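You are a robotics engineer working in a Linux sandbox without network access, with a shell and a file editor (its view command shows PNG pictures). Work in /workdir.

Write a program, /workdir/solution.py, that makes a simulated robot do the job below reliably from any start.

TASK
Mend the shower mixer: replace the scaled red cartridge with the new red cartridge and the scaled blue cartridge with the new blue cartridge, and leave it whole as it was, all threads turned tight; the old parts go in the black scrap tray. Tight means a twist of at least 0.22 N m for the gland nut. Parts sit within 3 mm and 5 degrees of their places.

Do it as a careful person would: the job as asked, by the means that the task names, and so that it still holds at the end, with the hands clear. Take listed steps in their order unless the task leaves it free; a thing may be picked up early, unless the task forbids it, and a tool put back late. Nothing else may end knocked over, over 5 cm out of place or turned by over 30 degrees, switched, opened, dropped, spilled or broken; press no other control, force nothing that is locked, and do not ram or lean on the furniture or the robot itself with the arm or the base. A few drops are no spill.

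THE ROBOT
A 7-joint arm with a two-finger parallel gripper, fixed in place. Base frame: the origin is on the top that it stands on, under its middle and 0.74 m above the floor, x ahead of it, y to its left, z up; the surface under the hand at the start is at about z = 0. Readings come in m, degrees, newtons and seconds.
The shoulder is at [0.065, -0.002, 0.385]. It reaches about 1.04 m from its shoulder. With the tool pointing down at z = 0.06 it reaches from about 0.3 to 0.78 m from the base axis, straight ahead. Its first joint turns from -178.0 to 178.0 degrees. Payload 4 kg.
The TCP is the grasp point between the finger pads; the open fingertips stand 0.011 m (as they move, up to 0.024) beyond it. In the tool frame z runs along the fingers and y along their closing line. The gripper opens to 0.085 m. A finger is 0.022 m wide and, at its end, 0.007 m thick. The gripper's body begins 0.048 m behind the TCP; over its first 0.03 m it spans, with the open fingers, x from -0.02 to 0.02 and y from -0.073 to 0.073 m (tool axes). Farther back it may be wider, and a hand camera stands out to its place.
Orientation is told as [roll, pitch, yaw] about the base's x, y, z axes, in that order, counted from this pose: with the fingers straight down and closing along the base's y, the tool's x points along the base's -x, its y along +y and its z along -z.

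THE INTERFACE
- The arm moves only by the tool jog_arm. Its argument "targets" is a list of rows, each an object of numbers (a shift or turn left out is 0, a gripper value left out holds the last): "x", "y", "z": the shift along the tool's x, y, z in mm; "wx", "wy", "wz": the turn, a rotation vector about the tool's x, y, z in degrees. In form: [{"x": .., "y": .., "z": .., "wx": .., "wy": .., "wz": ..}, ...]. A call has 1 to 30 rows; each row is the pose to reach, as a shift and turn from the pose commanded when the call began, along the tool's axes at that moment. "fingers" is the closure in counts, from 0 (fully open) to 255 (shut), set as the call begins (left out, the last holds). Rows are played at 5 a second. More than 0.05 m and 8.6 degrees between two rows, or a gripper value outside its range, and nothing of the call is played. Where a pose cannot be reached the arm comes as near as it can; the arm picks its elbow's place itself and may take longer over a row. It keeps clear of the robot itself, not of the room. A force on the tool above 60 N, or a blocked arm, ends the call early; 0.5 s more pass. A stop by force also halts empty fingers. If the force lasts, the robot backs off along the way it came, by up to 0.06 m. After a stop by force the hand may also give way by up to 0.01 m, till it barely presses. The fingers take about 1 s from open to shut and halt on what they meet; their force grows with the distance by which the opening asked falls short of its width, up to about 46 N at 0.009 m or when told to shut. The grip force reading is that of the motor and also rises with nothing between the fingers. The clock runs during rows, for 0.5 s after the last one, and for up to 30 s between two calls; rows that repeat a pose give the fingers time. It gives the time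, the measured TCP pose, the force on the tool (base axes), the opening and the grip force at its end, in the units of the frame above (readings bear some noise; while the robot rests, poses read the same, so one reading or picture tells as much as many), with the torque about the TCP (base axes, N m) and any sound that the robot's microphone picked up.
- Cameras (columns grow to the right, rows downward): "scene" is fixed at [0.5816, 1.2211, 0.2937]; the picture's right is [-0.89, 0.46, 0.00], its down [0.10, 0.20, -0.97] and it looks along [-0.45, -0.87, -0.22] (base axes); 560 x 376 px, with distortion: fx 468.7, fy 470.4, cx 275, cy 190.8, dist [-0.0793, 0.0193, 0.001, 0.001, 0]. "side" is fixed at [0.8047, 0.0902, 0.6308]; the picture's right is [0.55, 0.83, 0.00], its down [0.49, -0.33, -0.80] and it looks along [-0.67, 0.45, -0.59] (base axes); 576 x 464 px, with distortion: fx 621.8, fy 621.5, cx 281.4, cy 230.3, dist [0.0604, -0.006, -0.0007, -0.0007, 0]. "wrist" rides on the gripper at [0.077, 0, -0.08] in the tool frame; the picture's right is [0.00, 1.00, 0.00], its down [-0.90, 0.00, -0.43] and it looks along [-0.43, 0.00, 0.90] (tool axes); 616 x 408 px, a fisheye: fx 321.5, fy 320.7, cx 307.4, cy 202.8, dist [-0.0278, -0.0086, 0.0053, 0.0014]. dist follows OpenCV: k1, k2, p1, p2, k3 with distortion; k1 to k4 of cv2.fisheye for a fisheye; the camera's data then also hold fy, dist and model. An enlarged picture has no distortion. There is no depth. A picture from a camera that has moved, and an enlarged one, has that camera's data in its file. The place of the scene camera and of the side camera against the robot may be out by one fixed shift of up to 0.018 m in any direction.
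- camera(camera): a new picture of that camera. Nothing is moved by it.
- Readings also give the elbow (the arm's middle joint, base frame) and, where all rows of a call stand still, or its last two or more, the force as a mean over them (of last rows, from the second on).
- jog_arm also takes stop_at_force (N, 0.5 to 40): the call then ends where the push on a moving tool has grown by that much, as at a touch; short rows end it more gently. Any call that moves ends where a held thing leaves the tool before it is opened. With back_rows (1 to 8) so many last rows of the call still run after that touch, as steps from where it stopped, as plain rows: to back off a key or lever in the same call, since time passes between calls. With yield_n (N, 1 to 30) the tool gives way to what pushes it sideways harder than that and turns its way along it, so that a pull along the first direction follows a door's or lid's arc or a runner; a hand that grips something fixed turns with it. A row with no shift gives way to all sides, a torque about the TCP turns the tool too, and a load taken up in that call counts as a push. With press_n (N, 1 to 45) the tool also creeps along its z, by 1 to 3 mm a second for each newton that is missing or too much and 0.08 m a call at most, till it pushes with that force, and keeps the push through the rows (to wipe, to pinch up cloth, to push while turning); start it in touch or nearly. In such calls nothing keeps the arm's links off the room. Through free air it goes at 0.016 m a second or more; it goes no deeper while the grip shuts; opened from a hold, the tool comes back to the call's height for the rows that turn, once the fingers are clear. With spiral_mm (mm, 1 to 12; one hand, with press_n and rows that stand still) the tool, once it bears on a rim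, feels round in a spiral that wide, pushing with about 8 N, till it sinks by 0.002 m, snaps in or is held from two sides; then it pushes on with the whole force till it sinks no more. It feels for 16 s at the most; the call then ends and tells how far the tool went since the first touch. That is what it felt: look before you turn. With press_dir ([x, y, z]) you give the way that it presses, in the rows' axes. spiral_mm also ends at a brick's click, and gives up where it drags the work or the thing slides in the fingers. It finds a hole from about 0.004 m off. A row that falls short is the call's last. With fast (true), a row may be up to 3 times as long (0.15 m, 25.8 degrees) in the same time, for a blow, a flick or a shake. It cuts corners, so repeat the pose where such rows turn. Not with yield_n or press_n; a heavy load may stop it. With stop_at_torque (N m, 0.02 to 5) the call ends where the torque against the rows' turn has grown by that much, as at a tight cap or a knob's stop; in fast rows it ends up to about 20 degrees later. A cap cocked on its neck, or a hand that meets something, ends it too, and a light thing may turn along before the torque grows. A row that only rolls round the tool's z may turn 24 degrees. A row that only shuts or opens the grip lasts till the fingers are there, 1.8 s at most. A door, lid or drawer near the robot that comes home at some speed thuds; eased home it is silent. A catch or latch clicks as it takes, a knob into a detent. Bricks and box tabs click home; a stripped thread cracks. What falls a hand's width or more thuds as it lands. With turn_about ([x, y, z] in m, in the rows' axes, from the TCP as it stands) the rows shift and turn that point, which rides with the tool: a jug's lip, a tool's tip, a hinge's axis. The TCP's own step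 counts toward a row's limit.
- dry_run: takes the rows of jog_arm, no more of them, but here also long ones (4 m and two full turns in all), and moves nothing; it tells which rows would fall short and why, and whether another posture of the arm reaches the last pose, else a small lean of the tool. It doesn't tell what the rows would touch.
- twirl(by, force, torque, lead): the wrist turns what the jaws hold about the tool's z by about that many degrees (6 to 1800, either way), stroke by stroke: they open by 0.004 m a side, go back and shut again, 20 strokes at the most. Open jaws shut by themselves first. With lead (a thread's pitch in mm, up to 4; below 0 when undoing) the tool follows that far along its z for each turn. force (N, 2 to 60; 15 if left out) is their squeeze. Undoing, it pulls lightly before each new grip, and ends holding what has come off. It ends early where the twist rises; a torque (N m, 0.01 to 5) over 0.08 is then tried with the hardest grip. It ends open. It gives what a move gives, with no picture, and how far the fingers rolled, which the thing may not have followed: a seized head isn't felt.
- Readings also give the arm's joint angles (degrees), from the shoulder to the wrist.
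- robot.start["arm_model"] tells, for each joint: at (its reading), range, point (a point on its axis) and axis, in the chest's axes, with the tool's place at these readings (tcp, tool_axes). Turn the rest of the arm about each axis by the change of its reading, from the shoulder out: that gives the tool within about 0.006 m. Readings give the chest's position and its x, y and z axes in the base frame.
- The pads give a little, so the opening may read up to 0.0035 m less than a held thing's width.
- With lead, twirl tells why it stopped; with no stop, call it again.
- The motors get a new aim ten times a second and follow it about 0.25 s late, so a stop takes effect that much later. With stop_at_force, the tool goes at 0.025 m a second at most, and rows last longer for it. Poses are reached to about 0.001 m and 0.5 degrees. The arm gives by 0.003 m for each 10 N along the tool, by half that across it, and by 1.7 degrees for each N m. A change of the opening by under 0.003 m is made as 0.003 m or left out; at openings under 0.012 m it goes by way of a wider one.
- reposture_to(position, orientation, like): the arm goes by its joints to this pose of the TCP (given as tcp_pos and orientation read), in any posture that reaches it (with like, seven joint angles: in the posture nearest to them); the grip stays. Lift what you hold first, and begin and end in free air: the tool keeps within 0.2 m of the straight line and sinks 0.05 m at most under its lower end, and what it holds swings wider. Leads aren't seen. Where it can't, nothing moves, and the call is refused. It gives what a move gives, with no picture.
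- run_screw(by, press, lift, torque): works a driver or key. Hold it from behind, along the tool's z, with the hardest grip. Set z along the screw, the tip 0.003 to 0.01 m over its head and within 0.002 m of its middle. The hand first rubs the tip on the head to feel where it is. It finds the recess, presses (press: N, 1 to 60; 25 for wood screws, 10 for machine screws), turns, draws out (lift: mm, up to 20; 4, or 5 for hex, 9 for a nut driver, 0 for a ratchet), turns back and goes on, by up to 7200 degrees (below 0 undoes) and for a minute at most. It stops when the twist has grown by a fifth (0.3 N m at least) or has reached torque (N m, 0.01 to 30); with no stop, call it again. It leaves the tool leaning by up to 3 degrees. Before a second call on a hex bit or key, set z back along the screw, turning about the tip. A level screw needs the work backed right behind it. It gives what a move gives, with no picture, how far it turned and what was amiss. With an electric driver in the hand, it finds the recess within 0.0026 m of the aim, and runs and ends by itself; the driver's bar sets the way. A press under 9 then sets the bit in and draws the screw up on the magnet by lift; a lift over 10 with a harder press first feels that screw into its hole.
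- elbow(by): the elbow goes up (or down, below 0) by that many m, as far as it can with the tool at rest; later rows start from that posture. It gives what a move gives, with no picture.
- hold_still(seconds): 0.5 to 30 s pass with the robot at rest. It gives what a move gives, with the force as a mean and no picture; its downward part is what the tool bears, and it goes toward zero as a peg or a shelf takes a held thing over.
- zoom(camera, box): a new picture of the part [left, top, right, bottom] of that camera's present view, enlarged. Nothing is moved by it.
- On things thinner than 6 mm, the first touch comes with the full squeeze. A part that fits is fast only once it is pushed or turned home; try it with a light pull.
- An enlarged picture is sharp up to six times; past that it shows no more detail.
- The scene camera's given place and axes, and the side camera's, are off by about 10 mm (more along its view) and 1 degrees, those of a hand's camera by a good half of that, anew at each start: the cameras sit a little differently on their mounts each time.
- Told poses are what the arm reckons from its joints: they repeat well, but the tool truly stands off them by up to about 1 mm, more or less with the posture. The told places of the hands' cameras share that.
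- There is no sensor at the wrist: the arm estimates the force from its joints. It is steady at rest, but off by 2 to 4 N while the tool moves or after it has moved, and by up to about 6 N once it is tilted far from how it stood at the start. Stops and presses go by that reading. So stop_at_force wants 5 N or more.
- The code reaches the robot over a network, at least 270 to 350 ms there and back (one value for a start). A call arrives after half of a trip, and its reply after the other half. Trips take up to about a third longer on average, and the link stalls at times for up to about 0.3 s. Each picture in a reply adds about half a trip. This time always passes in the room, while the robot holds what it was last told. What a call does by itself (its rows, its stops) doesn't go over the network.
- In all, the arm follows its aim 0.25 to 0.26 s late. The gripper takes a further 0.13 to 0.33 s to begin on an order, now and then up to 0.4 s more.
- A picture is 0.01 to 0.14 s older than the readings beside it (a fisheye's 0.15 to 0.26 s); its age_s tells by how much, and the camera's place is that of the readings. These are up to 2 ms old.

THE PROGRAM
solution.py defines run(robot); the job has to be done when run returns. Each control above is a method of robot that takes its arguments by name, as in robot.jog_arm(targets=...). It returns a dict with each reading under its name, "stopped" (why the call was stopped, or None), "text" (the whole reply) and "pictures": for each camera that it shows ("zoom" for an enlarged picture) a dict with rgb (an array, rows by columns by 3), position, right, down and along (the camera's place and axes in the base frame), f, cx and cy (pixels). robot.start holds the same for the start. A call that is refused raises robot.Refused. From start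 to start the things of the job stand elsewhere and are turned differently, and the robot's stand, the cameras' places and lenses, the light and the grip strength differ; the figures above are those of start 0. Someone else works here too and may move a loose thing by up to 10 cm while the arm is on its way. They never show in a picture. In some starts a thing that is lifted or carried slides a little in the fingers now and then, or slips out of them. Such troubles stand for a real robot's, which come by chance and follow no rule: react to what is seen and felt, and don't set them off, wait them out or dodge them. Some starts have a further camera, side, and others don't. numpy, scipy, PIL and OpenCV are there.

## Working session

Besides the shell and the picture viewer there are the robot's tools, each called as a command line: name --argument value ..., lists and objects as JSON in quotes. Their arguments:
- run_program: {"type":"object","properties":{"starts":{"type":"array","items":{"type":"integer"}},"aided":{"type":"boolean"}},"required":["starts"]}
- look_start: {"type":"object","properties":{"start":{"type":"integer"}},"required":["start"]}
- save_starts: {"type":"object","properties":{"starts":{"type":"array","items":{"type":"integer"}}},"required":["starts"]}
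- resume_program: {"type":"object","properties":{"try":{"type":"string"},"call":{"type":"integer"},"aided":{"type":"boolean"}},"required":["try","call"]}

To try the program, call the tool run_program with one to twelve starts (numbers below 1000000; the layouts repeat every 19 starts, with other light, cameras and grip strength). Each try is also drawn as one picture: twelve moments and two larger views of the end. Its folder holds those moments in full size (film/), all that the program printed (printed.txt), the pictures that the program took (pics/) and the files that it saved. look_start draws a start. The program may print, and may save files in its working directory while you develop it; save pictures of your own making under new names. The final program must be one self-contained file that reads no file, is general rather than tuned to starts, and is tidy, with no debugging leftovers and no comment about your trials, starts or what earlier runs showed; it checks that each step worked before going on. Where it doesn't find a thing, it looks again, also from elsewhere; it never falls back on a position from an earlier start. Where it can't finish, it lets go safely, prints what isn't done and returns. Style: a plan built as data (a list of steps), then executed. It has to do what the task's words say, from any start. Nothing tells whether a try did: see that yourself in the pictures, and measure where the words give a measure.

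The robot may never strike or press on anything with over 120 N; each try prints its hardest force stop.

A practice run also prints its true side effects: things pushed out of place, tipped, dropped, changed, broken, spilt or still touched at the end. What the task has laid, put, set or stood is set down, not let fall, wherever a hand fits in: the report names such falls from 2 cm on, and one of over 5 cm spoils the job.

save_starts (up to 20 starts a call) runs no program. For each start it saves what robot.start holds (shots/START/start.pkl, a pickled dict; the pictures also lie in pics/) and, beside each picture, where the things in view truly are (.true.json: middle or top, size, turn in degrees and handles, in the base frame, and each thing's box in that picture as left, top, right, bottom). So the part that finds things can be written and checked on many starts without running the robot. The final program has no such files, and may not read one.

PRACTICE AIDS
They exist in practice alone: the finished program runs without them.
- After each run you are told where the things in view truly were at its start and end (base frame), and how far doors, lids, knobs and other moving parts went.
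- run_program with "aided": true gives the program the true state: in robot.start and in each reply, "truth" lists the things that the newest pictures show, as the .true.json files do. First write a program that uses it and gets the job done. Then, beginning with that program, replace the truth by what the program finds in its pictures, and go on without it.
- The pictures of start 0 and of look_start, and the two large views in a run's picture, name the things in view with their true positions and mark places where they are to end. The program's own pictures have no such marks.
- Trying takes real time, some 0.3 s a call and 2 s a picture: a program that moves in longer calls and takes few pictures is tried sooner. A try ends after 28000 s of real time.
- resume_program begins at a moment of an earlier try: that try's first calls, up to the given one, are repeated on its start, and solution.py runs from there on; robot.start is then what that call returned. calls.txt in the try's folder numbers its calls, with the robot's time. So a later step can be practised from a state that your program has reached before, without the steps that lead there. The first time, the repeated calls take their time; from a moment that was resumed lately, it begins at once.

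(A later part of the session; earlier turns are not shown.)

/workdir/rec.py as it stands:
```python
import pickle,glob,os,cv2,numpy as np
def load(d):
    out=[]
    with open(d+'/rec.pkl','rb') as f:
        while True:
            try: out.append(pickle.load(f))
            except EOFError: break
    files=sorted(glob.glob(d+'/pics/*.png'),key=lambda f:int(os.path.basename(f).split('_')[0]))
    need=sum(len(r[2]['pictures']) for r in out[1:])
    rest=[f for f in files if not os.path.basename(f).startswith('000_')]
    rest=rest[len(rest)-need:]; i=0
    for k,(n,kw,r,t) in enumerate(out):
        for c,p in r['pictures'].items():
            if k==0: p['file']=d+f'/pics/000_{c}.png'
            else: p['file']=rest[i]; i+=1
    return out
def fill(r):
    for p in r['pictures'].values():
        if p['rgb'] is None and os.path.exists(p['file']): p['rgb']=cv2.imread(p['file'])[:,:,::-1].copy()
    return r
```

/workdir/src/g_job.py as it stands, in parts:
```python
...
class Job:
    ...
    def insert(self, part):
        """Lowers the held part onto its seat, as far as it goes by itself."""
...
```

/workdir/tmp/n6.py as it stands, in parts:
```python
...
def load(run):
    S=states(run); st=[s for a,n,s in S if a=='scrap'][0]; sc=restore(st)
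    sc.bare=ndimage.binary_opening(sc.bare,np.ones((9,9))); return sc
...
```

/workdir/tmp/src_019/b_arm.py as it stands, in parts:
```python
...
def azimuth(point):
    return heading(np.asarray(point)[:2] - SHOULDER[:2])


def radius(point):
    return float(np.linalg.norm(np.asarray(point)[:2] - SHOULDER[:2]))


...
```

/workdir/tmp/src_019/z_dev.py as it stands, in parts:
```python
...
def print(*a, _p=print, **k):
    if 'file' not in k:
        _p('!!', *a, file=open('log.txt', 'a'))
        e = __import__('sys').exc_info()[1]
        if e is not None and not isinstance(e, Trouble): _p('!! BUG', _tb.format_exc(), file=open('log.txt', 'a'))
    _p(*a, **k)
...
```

```bash
cd /workdir && tail -22 runs/020_start638/log.txt | cut -c1-200; python3 - <<'E'
import sys; sys.path.insert(0,'.')
from dev import *
R=rec.load('runs/020_start638')
for i,(n,kw,r,t) in list(enumerate(R))[-14:]:
    if 'tcp_pos' in r: print(i,n,len(kw.get('targets',[])),{k:v for k,v in kw.items() if k!='targets'},r['tcp_pos'],r['finger_gap'],r.get('heard'),r.get('stopped'))
seen=[]
for f in sorted(glob.glob('runs/0*/rec.pkl')):
    with open(f,'rb') as h: r=pickle.load(h)[2]
    s=int(f.split('start')[1].split('/')[0]); seen.append((s%19,s,round(azimuth(r['tcp_pos']),1),round(radius(r['tcp_pos']),3),r['tcp_pos'][2],r['joint angles'][0],r['joint angles'][2]))
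for x in sorted(set(seen)):
    if x[2]>80: print(x)
E
grep -l 'blocked' runs/*/printed.txt; ls runs/020_start634/pics | head -5; ls runs/020_start634/film
```

```text
    in_hand #161 blue handle: s0.85 w0.55 n136 [267.4, 397.7, 144.5] y75.1 t0.1 d[0.2, -0.0, -0.3] r[0.0, -0.1, -0.0] err [0.5, 0.7, 0.5] cpu0
    bare True [267.5, 397.5, 0.0] y75.0 t0.0
  look #163 t301.9 p[373.0, 413.0, 173.0] roll-53 lean0
    in_hand #163 blue handle: s0.80 w0.50 n133 [372.6, 413.0, 145.6] y60.0 t0.2 d[0.2, 0.2, 0.5] r[-0.0, 0.1, 0.0] err [0.5, -0.0, 0.6] cpu0
    bare True [372.5, 412.5, 0.0] y60.0 t0.0
  look #165 t305.0 p[268.0, 398.0, 173.0] roll-48 lean0
    in_hand #165 blue handle: s0.84 w0.54 n132 [267.5, 397.5, 145.4] y74.8 t0.2 d[-0.1, -0.1, 0.0] r[0.0, -0.1, -0.0] err [0.5, 0.5, 1.4] cpu0
    bare True [267.5, 397.5, 0.0] y75.0 t0.0
  look #167 t308.1 p[373.0, 412.0, 172.0] roll-52 lean0
    in_hand #167 blue handle: s0.81 w0.51 n134 [372.3, 412.5, 144.3] y60.1 t0.3 d[-0.3, 0.1, -0.6] r[-0.0, 0.1, 0.0] err [0.4, 0.4, 1.3] cpu0
    bare True [372.5, 412.5, 0.0] y60.0 t0.0
  look #169 t311.2 p[268.0, 397.0, 173.0] roll-47 lean0
    in_hand #169 blue handle: s0.84 w0.54 n133 [267.7, 397.5, 145.2] y75.0 t0.3 d[0.3, 0.2, 0.2] r[0.0, -0.1, -0.0] err [-0.4, 0.5, 1.2] cpu0
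    bare True [267.5, 397.5, 0.0] y75.0 t0.0
  look #171 t314.2 p[373.0, 412.0, 173.0] roll-53 lean0
    in_hand #171 blue handle: s0.80 w0.50 n134 [372.6, 412.6, 145.0] y59.9 t0.2 d[0.0, -0.1, -0.0] r[0.0, 0.0, 0.0] err [0.6, 0.7, 1.0] cpu0
    bare True [372.5, 412.5, 0.0] y60.0 t0.0
    heard thud
  feel #173 [287.7, 402.8, 172.7] -> False p[287.5, 402.4, 173.0] roll-49 lean0.2 F[2.6, 0.0, -0.9] Tz0.01 gap0.0
    heard thud, thud
!! Not done: remove blue handle; remove cover plate; remove red gland nut; scrap scaled red cartridge; fit new red cartridge; fit red gland nut; tighten red gland nut; remove blue gland nut; scrap sca
END 321.4 1423
162 jog_arm 6 {'fast': True} [0.3728, 0.4128, 0.1728] 0.0414 None None
164 jog_arm 6 {'fast': True} [0.2679, 0.3975, 0.1726] 0.0414 None None
166 jog_arm 6 {'fast': True} [0.3731, 0.4122, 0.1721] 0.0414 None None
168 jog_arm 6 {'fast': True} [0.268, 0.3973, 0.1728] 0.0414 None None
170 jog_arm 6 {'fast': True} [0.3729, 0.4125, 0.1726] 0.0414 None None
172 jog_arm 6 {'fast': True} [0.2877, 0.4028, 0.1727] 0.0259 thud stopped in row 3: the held thing left the tool; the commanded pose is now the measured one
173 hold_still 0 {'seconds': 0.5} [0.2875, 0.4024, 0.173] 0.0 None None
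174 jog_arm 13 {'fast': True, 'fingers': 0} [0.3064, 0.4349, 0.36] 0.0847 thud, thud None
(0, 190, 107.9, 0.474, 0.3269, 92.2, -24.2)
(1, 115, 89.1, 0.489, 0.2627, 83.1, -9.1)
(2, 2, 80.2, 0.419, 0.3316, 75.5, -6.0)
(3, 3, 101.1, 0.451, 0.3421, 96.4, -6.6)
(3, 193, 90.5, 0.521, 0.2806, 86.1, -7.0)
(3, 421, 97.2, 0.464, 0.3406, 92.8, -6.2)
(5, 613, 97.9, 0.464, 0.3592, 93.8, -5.9)
(6, 500, 86.0, 0.522, 0.2932, 84.4, -2.6)
(7, 197, 88.1, 0.426, 0.3259, 83.1, -6.5)
(7, 501, 83.4, 0.449, 0.3449, 79.5, -5.3)
(7, 634, 92.4, 0.458, 0.3386, 87.2, -7.5)
(9, 9, 82.4, 0.531, 0.2575, 82.4, 0.2)
(9, 123, 97.5, 0.464, 0.2503, 92.3, -7.6)
(9, 636, 90.0, 0.489, 0.3524, 85.2, -7.4)
(10, 409, 83.4, 0.496, 0.2642, 77.8, -8.6)
(11, 410, 107.8, 0.436, 0.274, 93.3, -20.5)
(11, 505, 118.5, 0.401, 0.2512, 88.3, -42.9)
(11, 638, 117.9, 0.485, 0.3311, 97.4, -33.0)
(12, 12, 116.3, 0.483, 0.3502, 96.3, -32.1)
(12, 202, 120.8, 0.487, 0.2732, 100.0, -33.5)
(12, 620, 95.4, 0.461, 0.2547, 89.9, -8.0)
(14, 622, 83.5, 0.449, 0.3574, 78.8, -6.6)
(15, 15, 87.0, 0.453, 0.2919, 80.4, -9.4)
(15, 205, 93.7, 0.46, 0.2626, 87.8, -8.4)
(15, 300, 93.4, 0.531, 0.2641, 88.3, -8.4)
(15, 509, 108.2, 0.475, 0.2879, 98.2, -15.1)
(16, 415, 84.7, 0.446, 0.3293, 81.5, -4.2)
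(17, 17, 100.2, 0.466, 0.2604, 93.8, -9.3)
(17, 625, 86.3, 0.452, 0.346, 82.1, -6.0)
(18, 417, 94.1, 0.442, 0.3454, 89.9, -5.6)
(18, 645, 80.1, 0.469, 0.2675, 77.5, -3.7)
runs/020_start634/printed.txt
000_scene.json
000_scene.png
000_side.json
000_side.png
000_wrist.json
00_0s.png
01_36s.png
02_94s.png
03_124s.png
04_176s.png
05_253s.png
06_358s.png
07_507s.png
08_705s.png
09_832s.png
10_973s.png
11_1118s.png
```

```bash
cd /workdir && sed -n '/== scrap scaled blue/,$p' runs/020_start636/log.txt | cut -c1-200 | head -64; grep -n 'MOVED\|SLIDE' runs/020_start636/log.txt runs/020_start645/log.txt
```

```text
== scrap scaled blue cartridge #197 t533.8 real2257
  look #199 t537.8 p[342.0, 506.0, 170.0] roll-7 lean10
    track #199 mixer: s0.82 w0.52 n833 [323.5, 458.6, -0.1] y70.4 t0.0 d[-0.5, 0.6, -0.1] r[0.1, 0.0, 0.4] err [-0.5, -0.4, -0.1] cpu0
    settle #199 scaled blue cartridge: s0.75 w0.45 n139 [340.3, 505.6, 40.0] y70.4 t0.0 d[-0.1, -0.0, 0.1] r[0.0, -0.0, -0.0] err [-0.7, -0.4, -0.0] cpu0
  feel #200 [340.3, 505.6, 102.0] -> False p[340.0, 506.1, 101.9] roll-6 lean10.0 F[0.8, 1.7, -0.9] Tz-0.04 gap0.0277
  feel #202 [340.3, 505.6, 206.9] -> False p[340.5, 505.7, 206.9] roll-6 lean10.0 F[0.9, 1.4, -2.0] Tz-0.25 gap0.0119
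  look #204 t552.4 p[344.0, 712.0, 207.0] roll-9 lean10
    in_hand #204 scaled blue cartridge: s0.76 w0.33 n51 [344.0, 711.9, 144.9] y74.8 t0.3 d[-0.0, -0.4, -0.2] r[-0.1, 0.1, -0.0] err [-0.8, -1.2, -0.1] cpu0
    track #204 scrap tray: s0.74 w0.43 n95 [329.4, 684.5, 0.1] y61.6 t0.0 d[-3.5, -5.2, 0.3] r[0.0, 0.0, -0.4] err [-3.6, -5.5, 0.1] cpu0
  DROP scaled blue cartridge [341.1, 706.5, 145.0] y74.9 t0.1
    heard thud
!! scrap scaled blue cartridge: dropped on purpose
  feel #208 [317.3, 701.6, 207.1] -> False p[317.1, 701.6, 206.8] roll-11 lean10.1 F[0.8, 1.0, -1.4] Tz-0.13 gap0.0
  look #210 t562.0 p[302.0, 663.0, 196.0] roll-110 lean12
  look #212 t565.4 p[302.0, 662.0, 196.0] roll0 lean12
  look #215 t572.2 p[303.0, 662.0, 196.0] roll110 lean12
    settle #215 scaled blue cartridge: s0.20 w-0.17 n207 [339.8, 504.0, 42.8] y70.6 t0.0  err [-190.2, -259.0, 65.8] cpu0
    pin_down #215 scaled blue cartridge: s0.72 w1.25 n377 [510.9, 732.8, 17.4] y56.8 t99.5  err [-0.2, -1.3, -0.4] cpu11
  look #217 t586.7 p[468.0, 663.0, 183.0] roll110 lean24
  look #219 t590.2 p[468.0, 663.0, 183.0] roll-0 lean24
  look #222 t596.5 p[468.0, 664.0, 182.0] roll-110 lean24
    settle #222 scaled blue cartridge: s0.00 w0.00 n0 [340.3, 505.0, 40.1] y70.4 t0.0  err [-189.7, -258.0, 63.1] cpu0
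    pin_down #222 scaled blue cartridge: s0.75 w1.34 n416 [511.1, 733.0, 17.0] y57.1 t99.5  err [-0.1, -1.0, -0.8] cpu6
  EXAMINED scaled blue cartridge s0.75 w1.34 n416 [511.1, 733.0, 17.0] y57.1 t99.5 [{'centre': [0.53, 0.763, 0.012], 'yaw': 157.0, 'tilt': 100}]
  look #224 t611.0 p[521.0, 764.0, 178.0] roll-176 lean48
    track #224 scaled blue cartridge: s0.92 w0.51 n67 [511.3, 733.2, 17.2] y56.7 t99.5 d[0.2, 0.2, 0.2] r[-0.0, 0.0, -0.4] err [0.3, -0.9, -0.6] cpu0
  feel #226 [522.6, 764.0, 32.7] -> False p[523.0, 764.2, 32.7] roll-176 lean48.4 F[-1.1, 2.7, -3.2] Tz-0.55 gap0.0281
  feel #228 [522.6, 764.0, 178.0] -> False p[522.9, 764.0, 178.9] roll-176 lean48.4 F[-1.0, 1.1, -5.4] Tz-0.28 gap0.0115
  look #230 t637.3 p[417.0, -20.0, 179.0] roll60 lean46
    in_hand #230 scaled blue cartridge: s0.66 w0.21 n33 [416.8, 11.0, 161.4] y-90.1 t99.0 d[0.1, -0.9, -0.4] r[-0.2, -0.0, 0.0] err [-0.2, -0.5, 0.9] cpu0
    bare True [417.5, 12.0, 17.3] y-90.0 t99.5
  feel #232 [417.4, -19.7, 24.4] -> True p[416.8, -19.7, 34.8] roll61 lean45.1 F[1.1, -0.9, 0.0] Tz-0.17 gap0.0115
  look #236 t652.9 p[416.0, -20.0, 170.0] roll61 lean45
    track #236 scaled blue cartridge: s0.71 w0.32 n60 [417.0, 12.4, 17.2] y-89.3 t99.5 d[-0.5, 0.4, -0.1] r[0.0, 0.0, 0.7] err [0.4, -0.1, -0.6] cpu0
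  look #238 t658.0 p[418.0, -54.0, 170.0] roll-53 lean44
    track #238 scaled blue cartridge: s0.76 w0.46 n138 [417.0, 12.4, 17.3] y-89.4 t99.5 d[0.0, 0.0, 0.1] r[-0.0, -0.0, -0.1] err [0.3, -0.1, -0.5] cpu0
  feel #239 [417.7, -53.8, 27.9] -> False p[417.5, -54.2, 26.9] roll-52 lean44.4 F[-1.7, 1.7, -2.3] Tz-0.2 gap0.0284
  feel #241 [417.7, -53.8, 171.9] -> False p[417.8, -53.4, 171.9] roll-53 lean44.3 F[-2.3, 0.4, -4.3] Tz-0.4 gap0.0119
  look #243 t680.7 p[356.0, 692.0, 207.0] roll87 lean55
    in_hand #243 scaled blue cartridge: s0.68 w0.25 n43 [341.2, 706.0, 141.6] y134.8 t0.4 d[0.4, -0.6, -1.5] r[0.1, 0.1, 0.0] err [0.4, -0.9, -1.4] cpu0
    track #243 scrap tray: s0.00 w0.00 n0 [329.4, 684.5, 0.0] y61.6 t0.0 d[0.0, 0.0, -0.1] r[-0.0, 0.0, -0.0] err [-3.6, -5.5, 0.0] cpu0
    discover scrap tray: none cpu0
  look #245 t685.7 p[398.0, 635.0, 360.0] roll0 lean35
    discover #245 scrap tray: s0.51 w0.18 n74 [326.6, 700.6, -0.0] y152.3 t0.0 d[-2.8, 16.1, -0.1] r[0.0, -0.0, 90.7] err [-6.4, 10.6, -0.0] cpu0
  look #247 t689.4 p[122.0, 716.0, 360.0] roll0 lean35
    discover #247 scrap tray: s0.60 w0.28 n88 [334.3, 687.3, -0.0] y61.8 t0.0 d[4.9, 2.8, -0.1] r[-0.0, 0.0, 0.2] err [1.3, -2.7, -0.0] cpu0
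  look #249 t693.7 p[360.0, 696.0, 211.0] roll88 lean55
    in_hand #249 scaled blue cartridge: s0.69 w0.26 n45 [346.5, 709.5, 144.8] y135.4 t0.3 d[-0.1, 0.1, -0.4] r[-0.2, -0.2, 0.0] err [0.3, -0.4, -1.2] cpu0
    track #249 scrap tray: s0.00 w0.00 n0 [334.3, 687.3, 0.0] y61.8 t0.0 d[0.0, 0.0, 0.0] r[0.0, -0.0, -0.0] err [1.3, -2.7, 0.0] cpu0
    discover #249 scrap tray: s0.46 w0.16 n116 [-312.6, 910.4, 0.0] y168.5 t0.0 d[-647.0, 223.2, 0.0] r[0.0, -0.0, 106.8] err [-645.6, 220.4, 0.0] cpu1
!! scrap scaled blue cartridge: the scaled blue cartridge can't be put down in this grip
  feel #251 [360.2, 695.5, 211.1] -> False p[360.4, 695.5, 211.0] roll88 lean54.8 F[-1.1, 0.2, -3.7] Tz-0.11 gap0.0119
  look #253 t699.7 p[240.0, 658.0, 211.0] roll97 lean55
    in_hand #253 scaled blue cartridge: s0.68 w0.25 n46 [222.2, 667.6, 144.5] y150.0 t0.2 d[-0.3, -0.1, -0.1] r[0.1, 0.1, 0.0] err [0.3, -0.4, -1.5] cpu0
    bare True [222.5, 667.5, 0.0] y150.0 t0.0
  feel #255 [240.1, 657.7, 56.1] -> True p[241.0, 657.8, 64.4] roll97 lean55.3 F[-1.2, -0.2, -2.0] Tz-0.18 gap0.0119
  look #259 t715.0 p[240.0, 658.0, 168.0] roll97 lean55
    track #259 scaled blue cartridge: s0.82 w0.52 n139 [223.3, 667.6, 0.1] y150.0 t0.0 d[0.8, 0.1, 0.1] r[-0.0, -0.0, -0.0] err [0.3, -0.4, 0.1] cpu0
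  look #261 t718.9 p[223.0, 668.0, 168.0] roll59 lean0
    track #261 scaled blue cartridge: s0.78 w0.48 n151 [223.1, 667.5, 0.1] y150.0 t0.0 d[-0.2, -0.0, 0.0] r[0.0, 0.0, -0.0] err [0.1, -0.5, 0.1] cpu0
  feel #262 [223.1, 667.5, 62.1] -> False p[223.3, 667.4, 62.1] roll59 lean0.1 F[-0.5, 1.6, 1.3] Tz-0.12 gap0.0277
  SLIDE scaled blue cartridge 21.9
  feel #265 [223.1, 667.5, 84.0] -> False p[223.2, 667.1, 83.8] roll59 lean0.1 F[-0.5, -0.2, 0.2] Tz-0.25 gap0.0284
  feel #267 [223.1, 667.5, 207.0] -> False p[223.6, 667.4, 207.4] roll59 lean0.1 F[-0.2, -0.7, -1.6] Tz-0.19 gap0.0119
runs/020_start636/log.txt:50:  SLIDE cover plate 3.2
runs/020_start636/log.txt:59:  MOVED mixer [14.4, -27.7, 0.0] -7
runs/020_start636/log.txt:91:  SLIDE scaled red cartridge 10.7
runs/020_start636/log.txt:230:  SLIDE scaled blue cartridge 21.9
runs/020_start645/log.txt:37:  SLIDE blue handle 17.7
runs/020_start645/log.txt:58:  SLIDE blue handle 11.1
runs/020_start645/log.txt:72:  SLIDE cover plate 2.5
runs/020_start645/log.txt:117:  MOVED mixer [-35.5, -57.6, 0.0] -1
runs/020_start645/log.txt:167:  SLIDE scaled red cartridge 11.0
runs/020_start645/log.txt:243:  MOVED scrap tray [19.8, 76.9, 0.0] 17
runs/020_start645/log.txt:249:  SLIDE scaled blue cartridge 14.4
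runs/020_start645/log.txt:264:  SLIDE scaled blue cartridge 9.2
```

```bash
cd /workdir; wc -l src/*.py; cat build.sh; cat src/a_geom.py src/b_arm.py
```

```text
   104 src/a_geom.py
   181 src/b_arm.py
   316 src/c_vision.py
   149 src/d_things.py
   448 src/e_scene.py
   163 src/f_grips.py
   561 src/g_job.py
    67 src/x_exp.py
    18 src/y_drop.py
    38 src/y_slide.py
    86 src/z_dev.py
  2131 total
#!/bin/bash
cd /workdir; if [ "$1" = final ]; then cat src/[a-h]_*.py > solution.py; else cat src/[a-h]_*.py src/z_dev.py $@ > solution.py; fi; python3 -c "import solution" && wc -l solution.py; rm -rf __pycache__
import contextlib
import copy
import itertools
import math

import cv2
import numpy as np
from scipy import ndimage
from scipy.optimize import least_squares
from scipy.spatial.transform import Rotation

# ---------------------------------------------------------------- geometry

UP = np.array([0.0, 0.0, 1.0])


def unit(v):
    v = np.asarray(v, float)
    return v / np.maximum(np.linalg.norm(v, axis=-1, keepdims=True), 1e-12)


def shift(x=0.0, y=0.0, z=0.0):
    pose = np.eye(4)
    pose[:3, 3] = x, y, z
    return pose


def turn(x=0.0, y=0.0, z=0.0):
    """The pose that turns by a rotation vector in degrees."""
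    pose = np.eye(4)
    pose[:3, :3] = cv2.Rodrigues(np.radians([float(x), float(y), float(z)]))[0]
    return pose


def inverse(pose):
    out = np.eye(4)
    out[:3, :3] = pose[:3, :3].T
    out[:3, 3] = -pose[:3, :3].T @ pose[:3, 3]
    return out


def apply(pose, points):
    return np.asarray(points, float) @ pose[:3, :3].T + pose[:3, 3]


def rotvec(pose):
    return Rotation.from_matrix(pose[:3, :3]).as_rotvec(degrees=True)


def twist(six):
    """The pose for a shift in m and a turn in degrees."""
    return shift(*six[:3]) @ turn(*six[3:])


def untwist(pose):
    return np.r_[pose[:3, 3], rotvec(pose)]


def heading(v):
    return math.degrees(math.atan2(v[1], v[0]))


def direction(degrees):
    return np.array([np.cos(np.radians(degrees)), np.sin(np.radians(degrees)), 0.0])


def wrap(degrees, period=360.0):
    return (degrees + period / 2) % period - period / 2


def angle(a, b):
    return math.degrees(math.acos(max(-1, min(1, a @ b / math.sqrt((a @ a) * (b @ b))))))


def distance(a, b):
    return float(np.linalg.norm(a[:3, 3] - b[:3, 3]))


def raised(pose, by):
    return shift(z=by) @ pose


def at_height(pose, z):
    return raised(pose, z - pose[2, 3])


def lowest(pose, points):
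    return float(apply(pose, points)[:, 2].min())


def between(corners):
    """A convex body's corners and points on the lines that join them."""
    return np.vstack([(s * corners[:, None] + (1 - s) * corners[None]).reshape(-1, 3) for s in (0, 0.25, 0.5)])


def standing(x, y, z=0.0, yaw=0.0):
    return shift(x, y, z) @ turn(z=yaw)


def hand_pose(point, yaw, lean=0.0):
    """Fingers down at a point with the camera towards yaw; they lean towards the camera's side."""
    return shift(*point) @ turn(z=yaw) @ turn(x=180) @ turn(y=lean)


# ---------------------------------------------------------------- the arm

SHOULDER = np.array([0.06, 0.0, 0.385])
UPPER_ARM, FOREARM, WRIST_TO_TCP = 0.4208, 0.3143, 0.3095
FULL_OPENING = 0.085


class Trouble(Exception):
    """A step did not work out as planned."""


def azimuth(point):
    return heading(np.asarray(point)[:2] - SHOULDER[:2])


def radius(point):
    return float(np.linalg.norm(np.asarray(point)[:2] - SHOULDER[:2]))


def around(reach, bearing, z):
    """The point at a distance and a bearing from the arm's first axis."""
    return np.r_[(SHOULDER + reach * direction(bearing))[:2], z]


def wrist_of(pose):
    return pose[:3, 3] - WRIST_TO_TCP * pose[:3, 2]


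def forearm_of(pose):
    """The way from the elbow to the wrist in the elbow-up posture."""
    reach = wrist_of(pose) - SHOULDER
    stretch = np.linalg.norm(reach)
    line = reach / stretch
    cosine = np.clip((FOREARM ** 2 + stretch ** 2 - UPPER_ARM ** 2) / (2 * FOREARM * stretch), -1, 1)
    return cosine * line - np.sqrt(1 - cosine ** 2) * unit(UP - line * line[2])


def posture(pose):
    """For the elbow-up posture: the stretch in m, the wrist's bend and the last joint's angle.

    A hand that points straight down needs no bend to keep its wrist from flipping."""
    stretch, forearm = np.linalg.norm(wrist_of(pose) - SHOULDER), forearm_of(pose)
    bend = angle(forearm, pose[:3, 2])
    if angle(pose[:3, 2], -UP) < 3:
        return stretch, max(bend, 20), polar(pose)[3]
    return stretch, bend, heading(forearm @ pose[:3, :3])


def reachable(pose):
    stretch, bend, roll = posture(pose)
    if not (0.265 < stretch < 0.729 and 14 < bend < 110 and abs(roll) < 155):
        return False
    reach, bearing, _, plain_roll = polar(pose)[:4]
    return reach > 0.24 and -45 < bearing < 93 and abs(wrap(roll - plain_roll)) < 75


def polar(pose):
    """The wrist's distance and bearing, the TCP's height, and the hand's roll and tilt against that bearing."""
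    wrist = wrist_of(pose)
    local = turn(z=-azimuth(wrist)) @ pose
    tilt = unit([local[1, 2], -local[0, 2]]) * angle(local[:3, 2], -UP)
    return np.r_[radius(wrist), azimuth(wrist), pose[2, 3], heading((turn(*-tilt) @ local)[:3, 0]), tilt]


def from_polar(values):
    reach, bearing, z, roll = values[:4]
    pose = turn(z=bearing) @ turn(*values[4:]) @ turn(z=roll) @ turn(x=180)
    pose[:3, 3] = around(reach, bearing, 0) + WRIST_TO_TCP * pose[:3, 2]
    return at_height(pose, z)


def glide(start, end):
    """Poses between two sets of polar values that ease in and out."""
    fine = [from_polar(start + s * (end - start)) for s in np.linspace(0, 1, 9)]
    rows = 8 * max(max(distance(a, b) / 0.045, np.linalg.norm(rotvec(inverse(a) @ b)) / 16)
                   for a, b in zip(fine, fine[1:]))
    weights = np.ones(1) if rows < 0.5 else np.r_[0.5, np.ones(int(rows)), 0.5]
    return [from_polar(start + s * (end - start)) for s in np.cumsum(weights) / weights.sum()]


def finger_reach(opening):
    """How far the fingertips stand beyond the TCP."""
    link, shut = 0.0574, -0.101
    sine = shut + opening / 2 / link
    return 0.024 + link * (np.sqrt(1 - sine ** 2) - np.sqrt(1 - shut ** 2))


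def counts(opening):
    return int(np.clip(round(255 * (1 - opening / FULL_OPENING)), 0, 255))


class Arm:
    """Moves the robot by poses in the base frame; aim is the commanded pose and pose the measured one."""

    def __init__(self, robot):
        self.robot, self.heard = robot, ""
        self.read(robot.start)
        self.aim = self.pose.copy()

    def read(self, reply):
        self.reply = reply
        self.pose = shift(*reply["tcp_pos"])
        self.pose[:3, :3] = (Rotation.from_euler("xyz", reply["orientation"], degrees=True).as_matrix()
                             @ np.diag([-1.0, 1.0, -1.0]))
        self.gap, self.joints = reply["finger_gap"], reply["joint angles"]
        self.push, self.twist = reply["force"][2], reply["torque"][2]
        self.heard += str(reply.get("heard", ""))

    def play(self, poses, **options):
        """Runs through the poses; tells whether the arm was stopped on the way."""
        for first in range(0, len(poses), 30):
            start, chunk = self.aim, poses[first:first + 30]
            steps = [untwist(inverse(start) @ pose) * [1000, 1000, 1000, 1, 1, 1] for pose in chunk]
            rows = [dict(zip(("x", "y", "z", "wx", "wy", "wz"), map(float, step))) for step in steps]
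            self.read(self.robot.jog_arm(targets=rows, **options))
            if "out of reach" in self.reply["text"]:
                self.aim = self.pose.copy()
                raise Trouble("a pose was out of reach")
            if "left the tool" in self.reply["text"]:
                self.aim = self.pose.copy()
                raise Trouble("the load slipped")
            if self.reply["stopped"]:
                self.aim = self.nearest([start] + chunk)
                return True
            self.aim = self.pose.copy() if "press_n" in options else chunk[-1]
        return False

    def nearest(self, poses):
        """The pose on a path that lies closest to where the tool has stopped."""
        scale = np.array([1, 1, 1, 0.002, 0.002, 0.002])
        best = 0.004, self.pose.copy()
        for a, b in zip(poses, poses[1:]):
            line, here = (untwist(inverse(a) @ pose) * scale for pose in (b, self.pose))
            s = np.clip(line @ here / max(line @ line, 1e-12), 0, 1)
            if np.linalg.norm(here - s * line) < best[0]:
                best = np.linalg.norm(here - s * line), a @ twist(s * line / scale)
        return best[1]

    def move(self, *goals, **options):
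        """Through free air, by way of each goal, turning the way that the last joint allows."""
        poses, here = [], polar(self.aim)
        here[3] = self.joints[6] + wrap(here[3] - self.joints[6])
        for goal in goals:
            there = polar(goal)
            roll = here[3] if abs(wrap(there[3] - here[3])) < 12 else posture(goal)[2]
            there[3] = roll + wrap(there[3] - roll)
            if goal is goals[-1] or np.abs(there - here).max() > 0.001:
                poses += poses[-1:] + glide(here, there)
                here = there
        if self.play(poses, fast=True, **options):
            raise Trouble(self.reply["stopped"])
        self.reconcile()

    def reconcile(self):
        """In free air the readings scatter about the commanded pose; a wide miss means that a stop has reset it."""
        miss = untwist(inverse(self.aim) @ self.pose)
        wide = np.linalg.norm(miss[:3]) > 0.0012 or np.linalg.norm(miss[3:]) > 0.5
        self.aim = self.aim @ twist(miss * (1 if wide else 0.4))

    def feel(self, goal, force=7, step=0.005, gentle=0.0, **options):
        """Straight up or down to a pose, the last stretch gently; tells whether a touch stopped it."""
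        start, end = self.aim[2, 3], goal[2, 3]
        brake = end - np.sign(end - start) * min(gentle, abs(end - start))
        heights = np.r_[np.linspace(start, brake, 1 + int(np.ceil(abs(brake - start) / step)))[1:],
                        np.linspace(brake, end, 1 + int(np.ceil(abs(end - brake) / 0.002)))[1:]]
        return self.play([at_height(goal, height) for height in heights], stop_at_force=force, **options)

    def roll(self, degrees, lead=0.0, step=15, **options):
        """Turns clockwise about the fingers' line, and follows a thread with that lead."""
        turns = np.linspace(0, degrees, 1 + int(np.ceil(abs(degrees) / step)))[1:]
        return self.play([self.aim @ turn(z=by) @ shift(z=lead * by / 360) for by in turns], **options)

    def grip(self, opening):
        self.read(self.robot.jog_arm(targets=[{}], fingers=counts(opening)))

    def raise_elbow(self):
        if abs(self.joints[2]) > 40:
            self.read(self.robot.elbow(by=0.2))
            self.reconcile()
```

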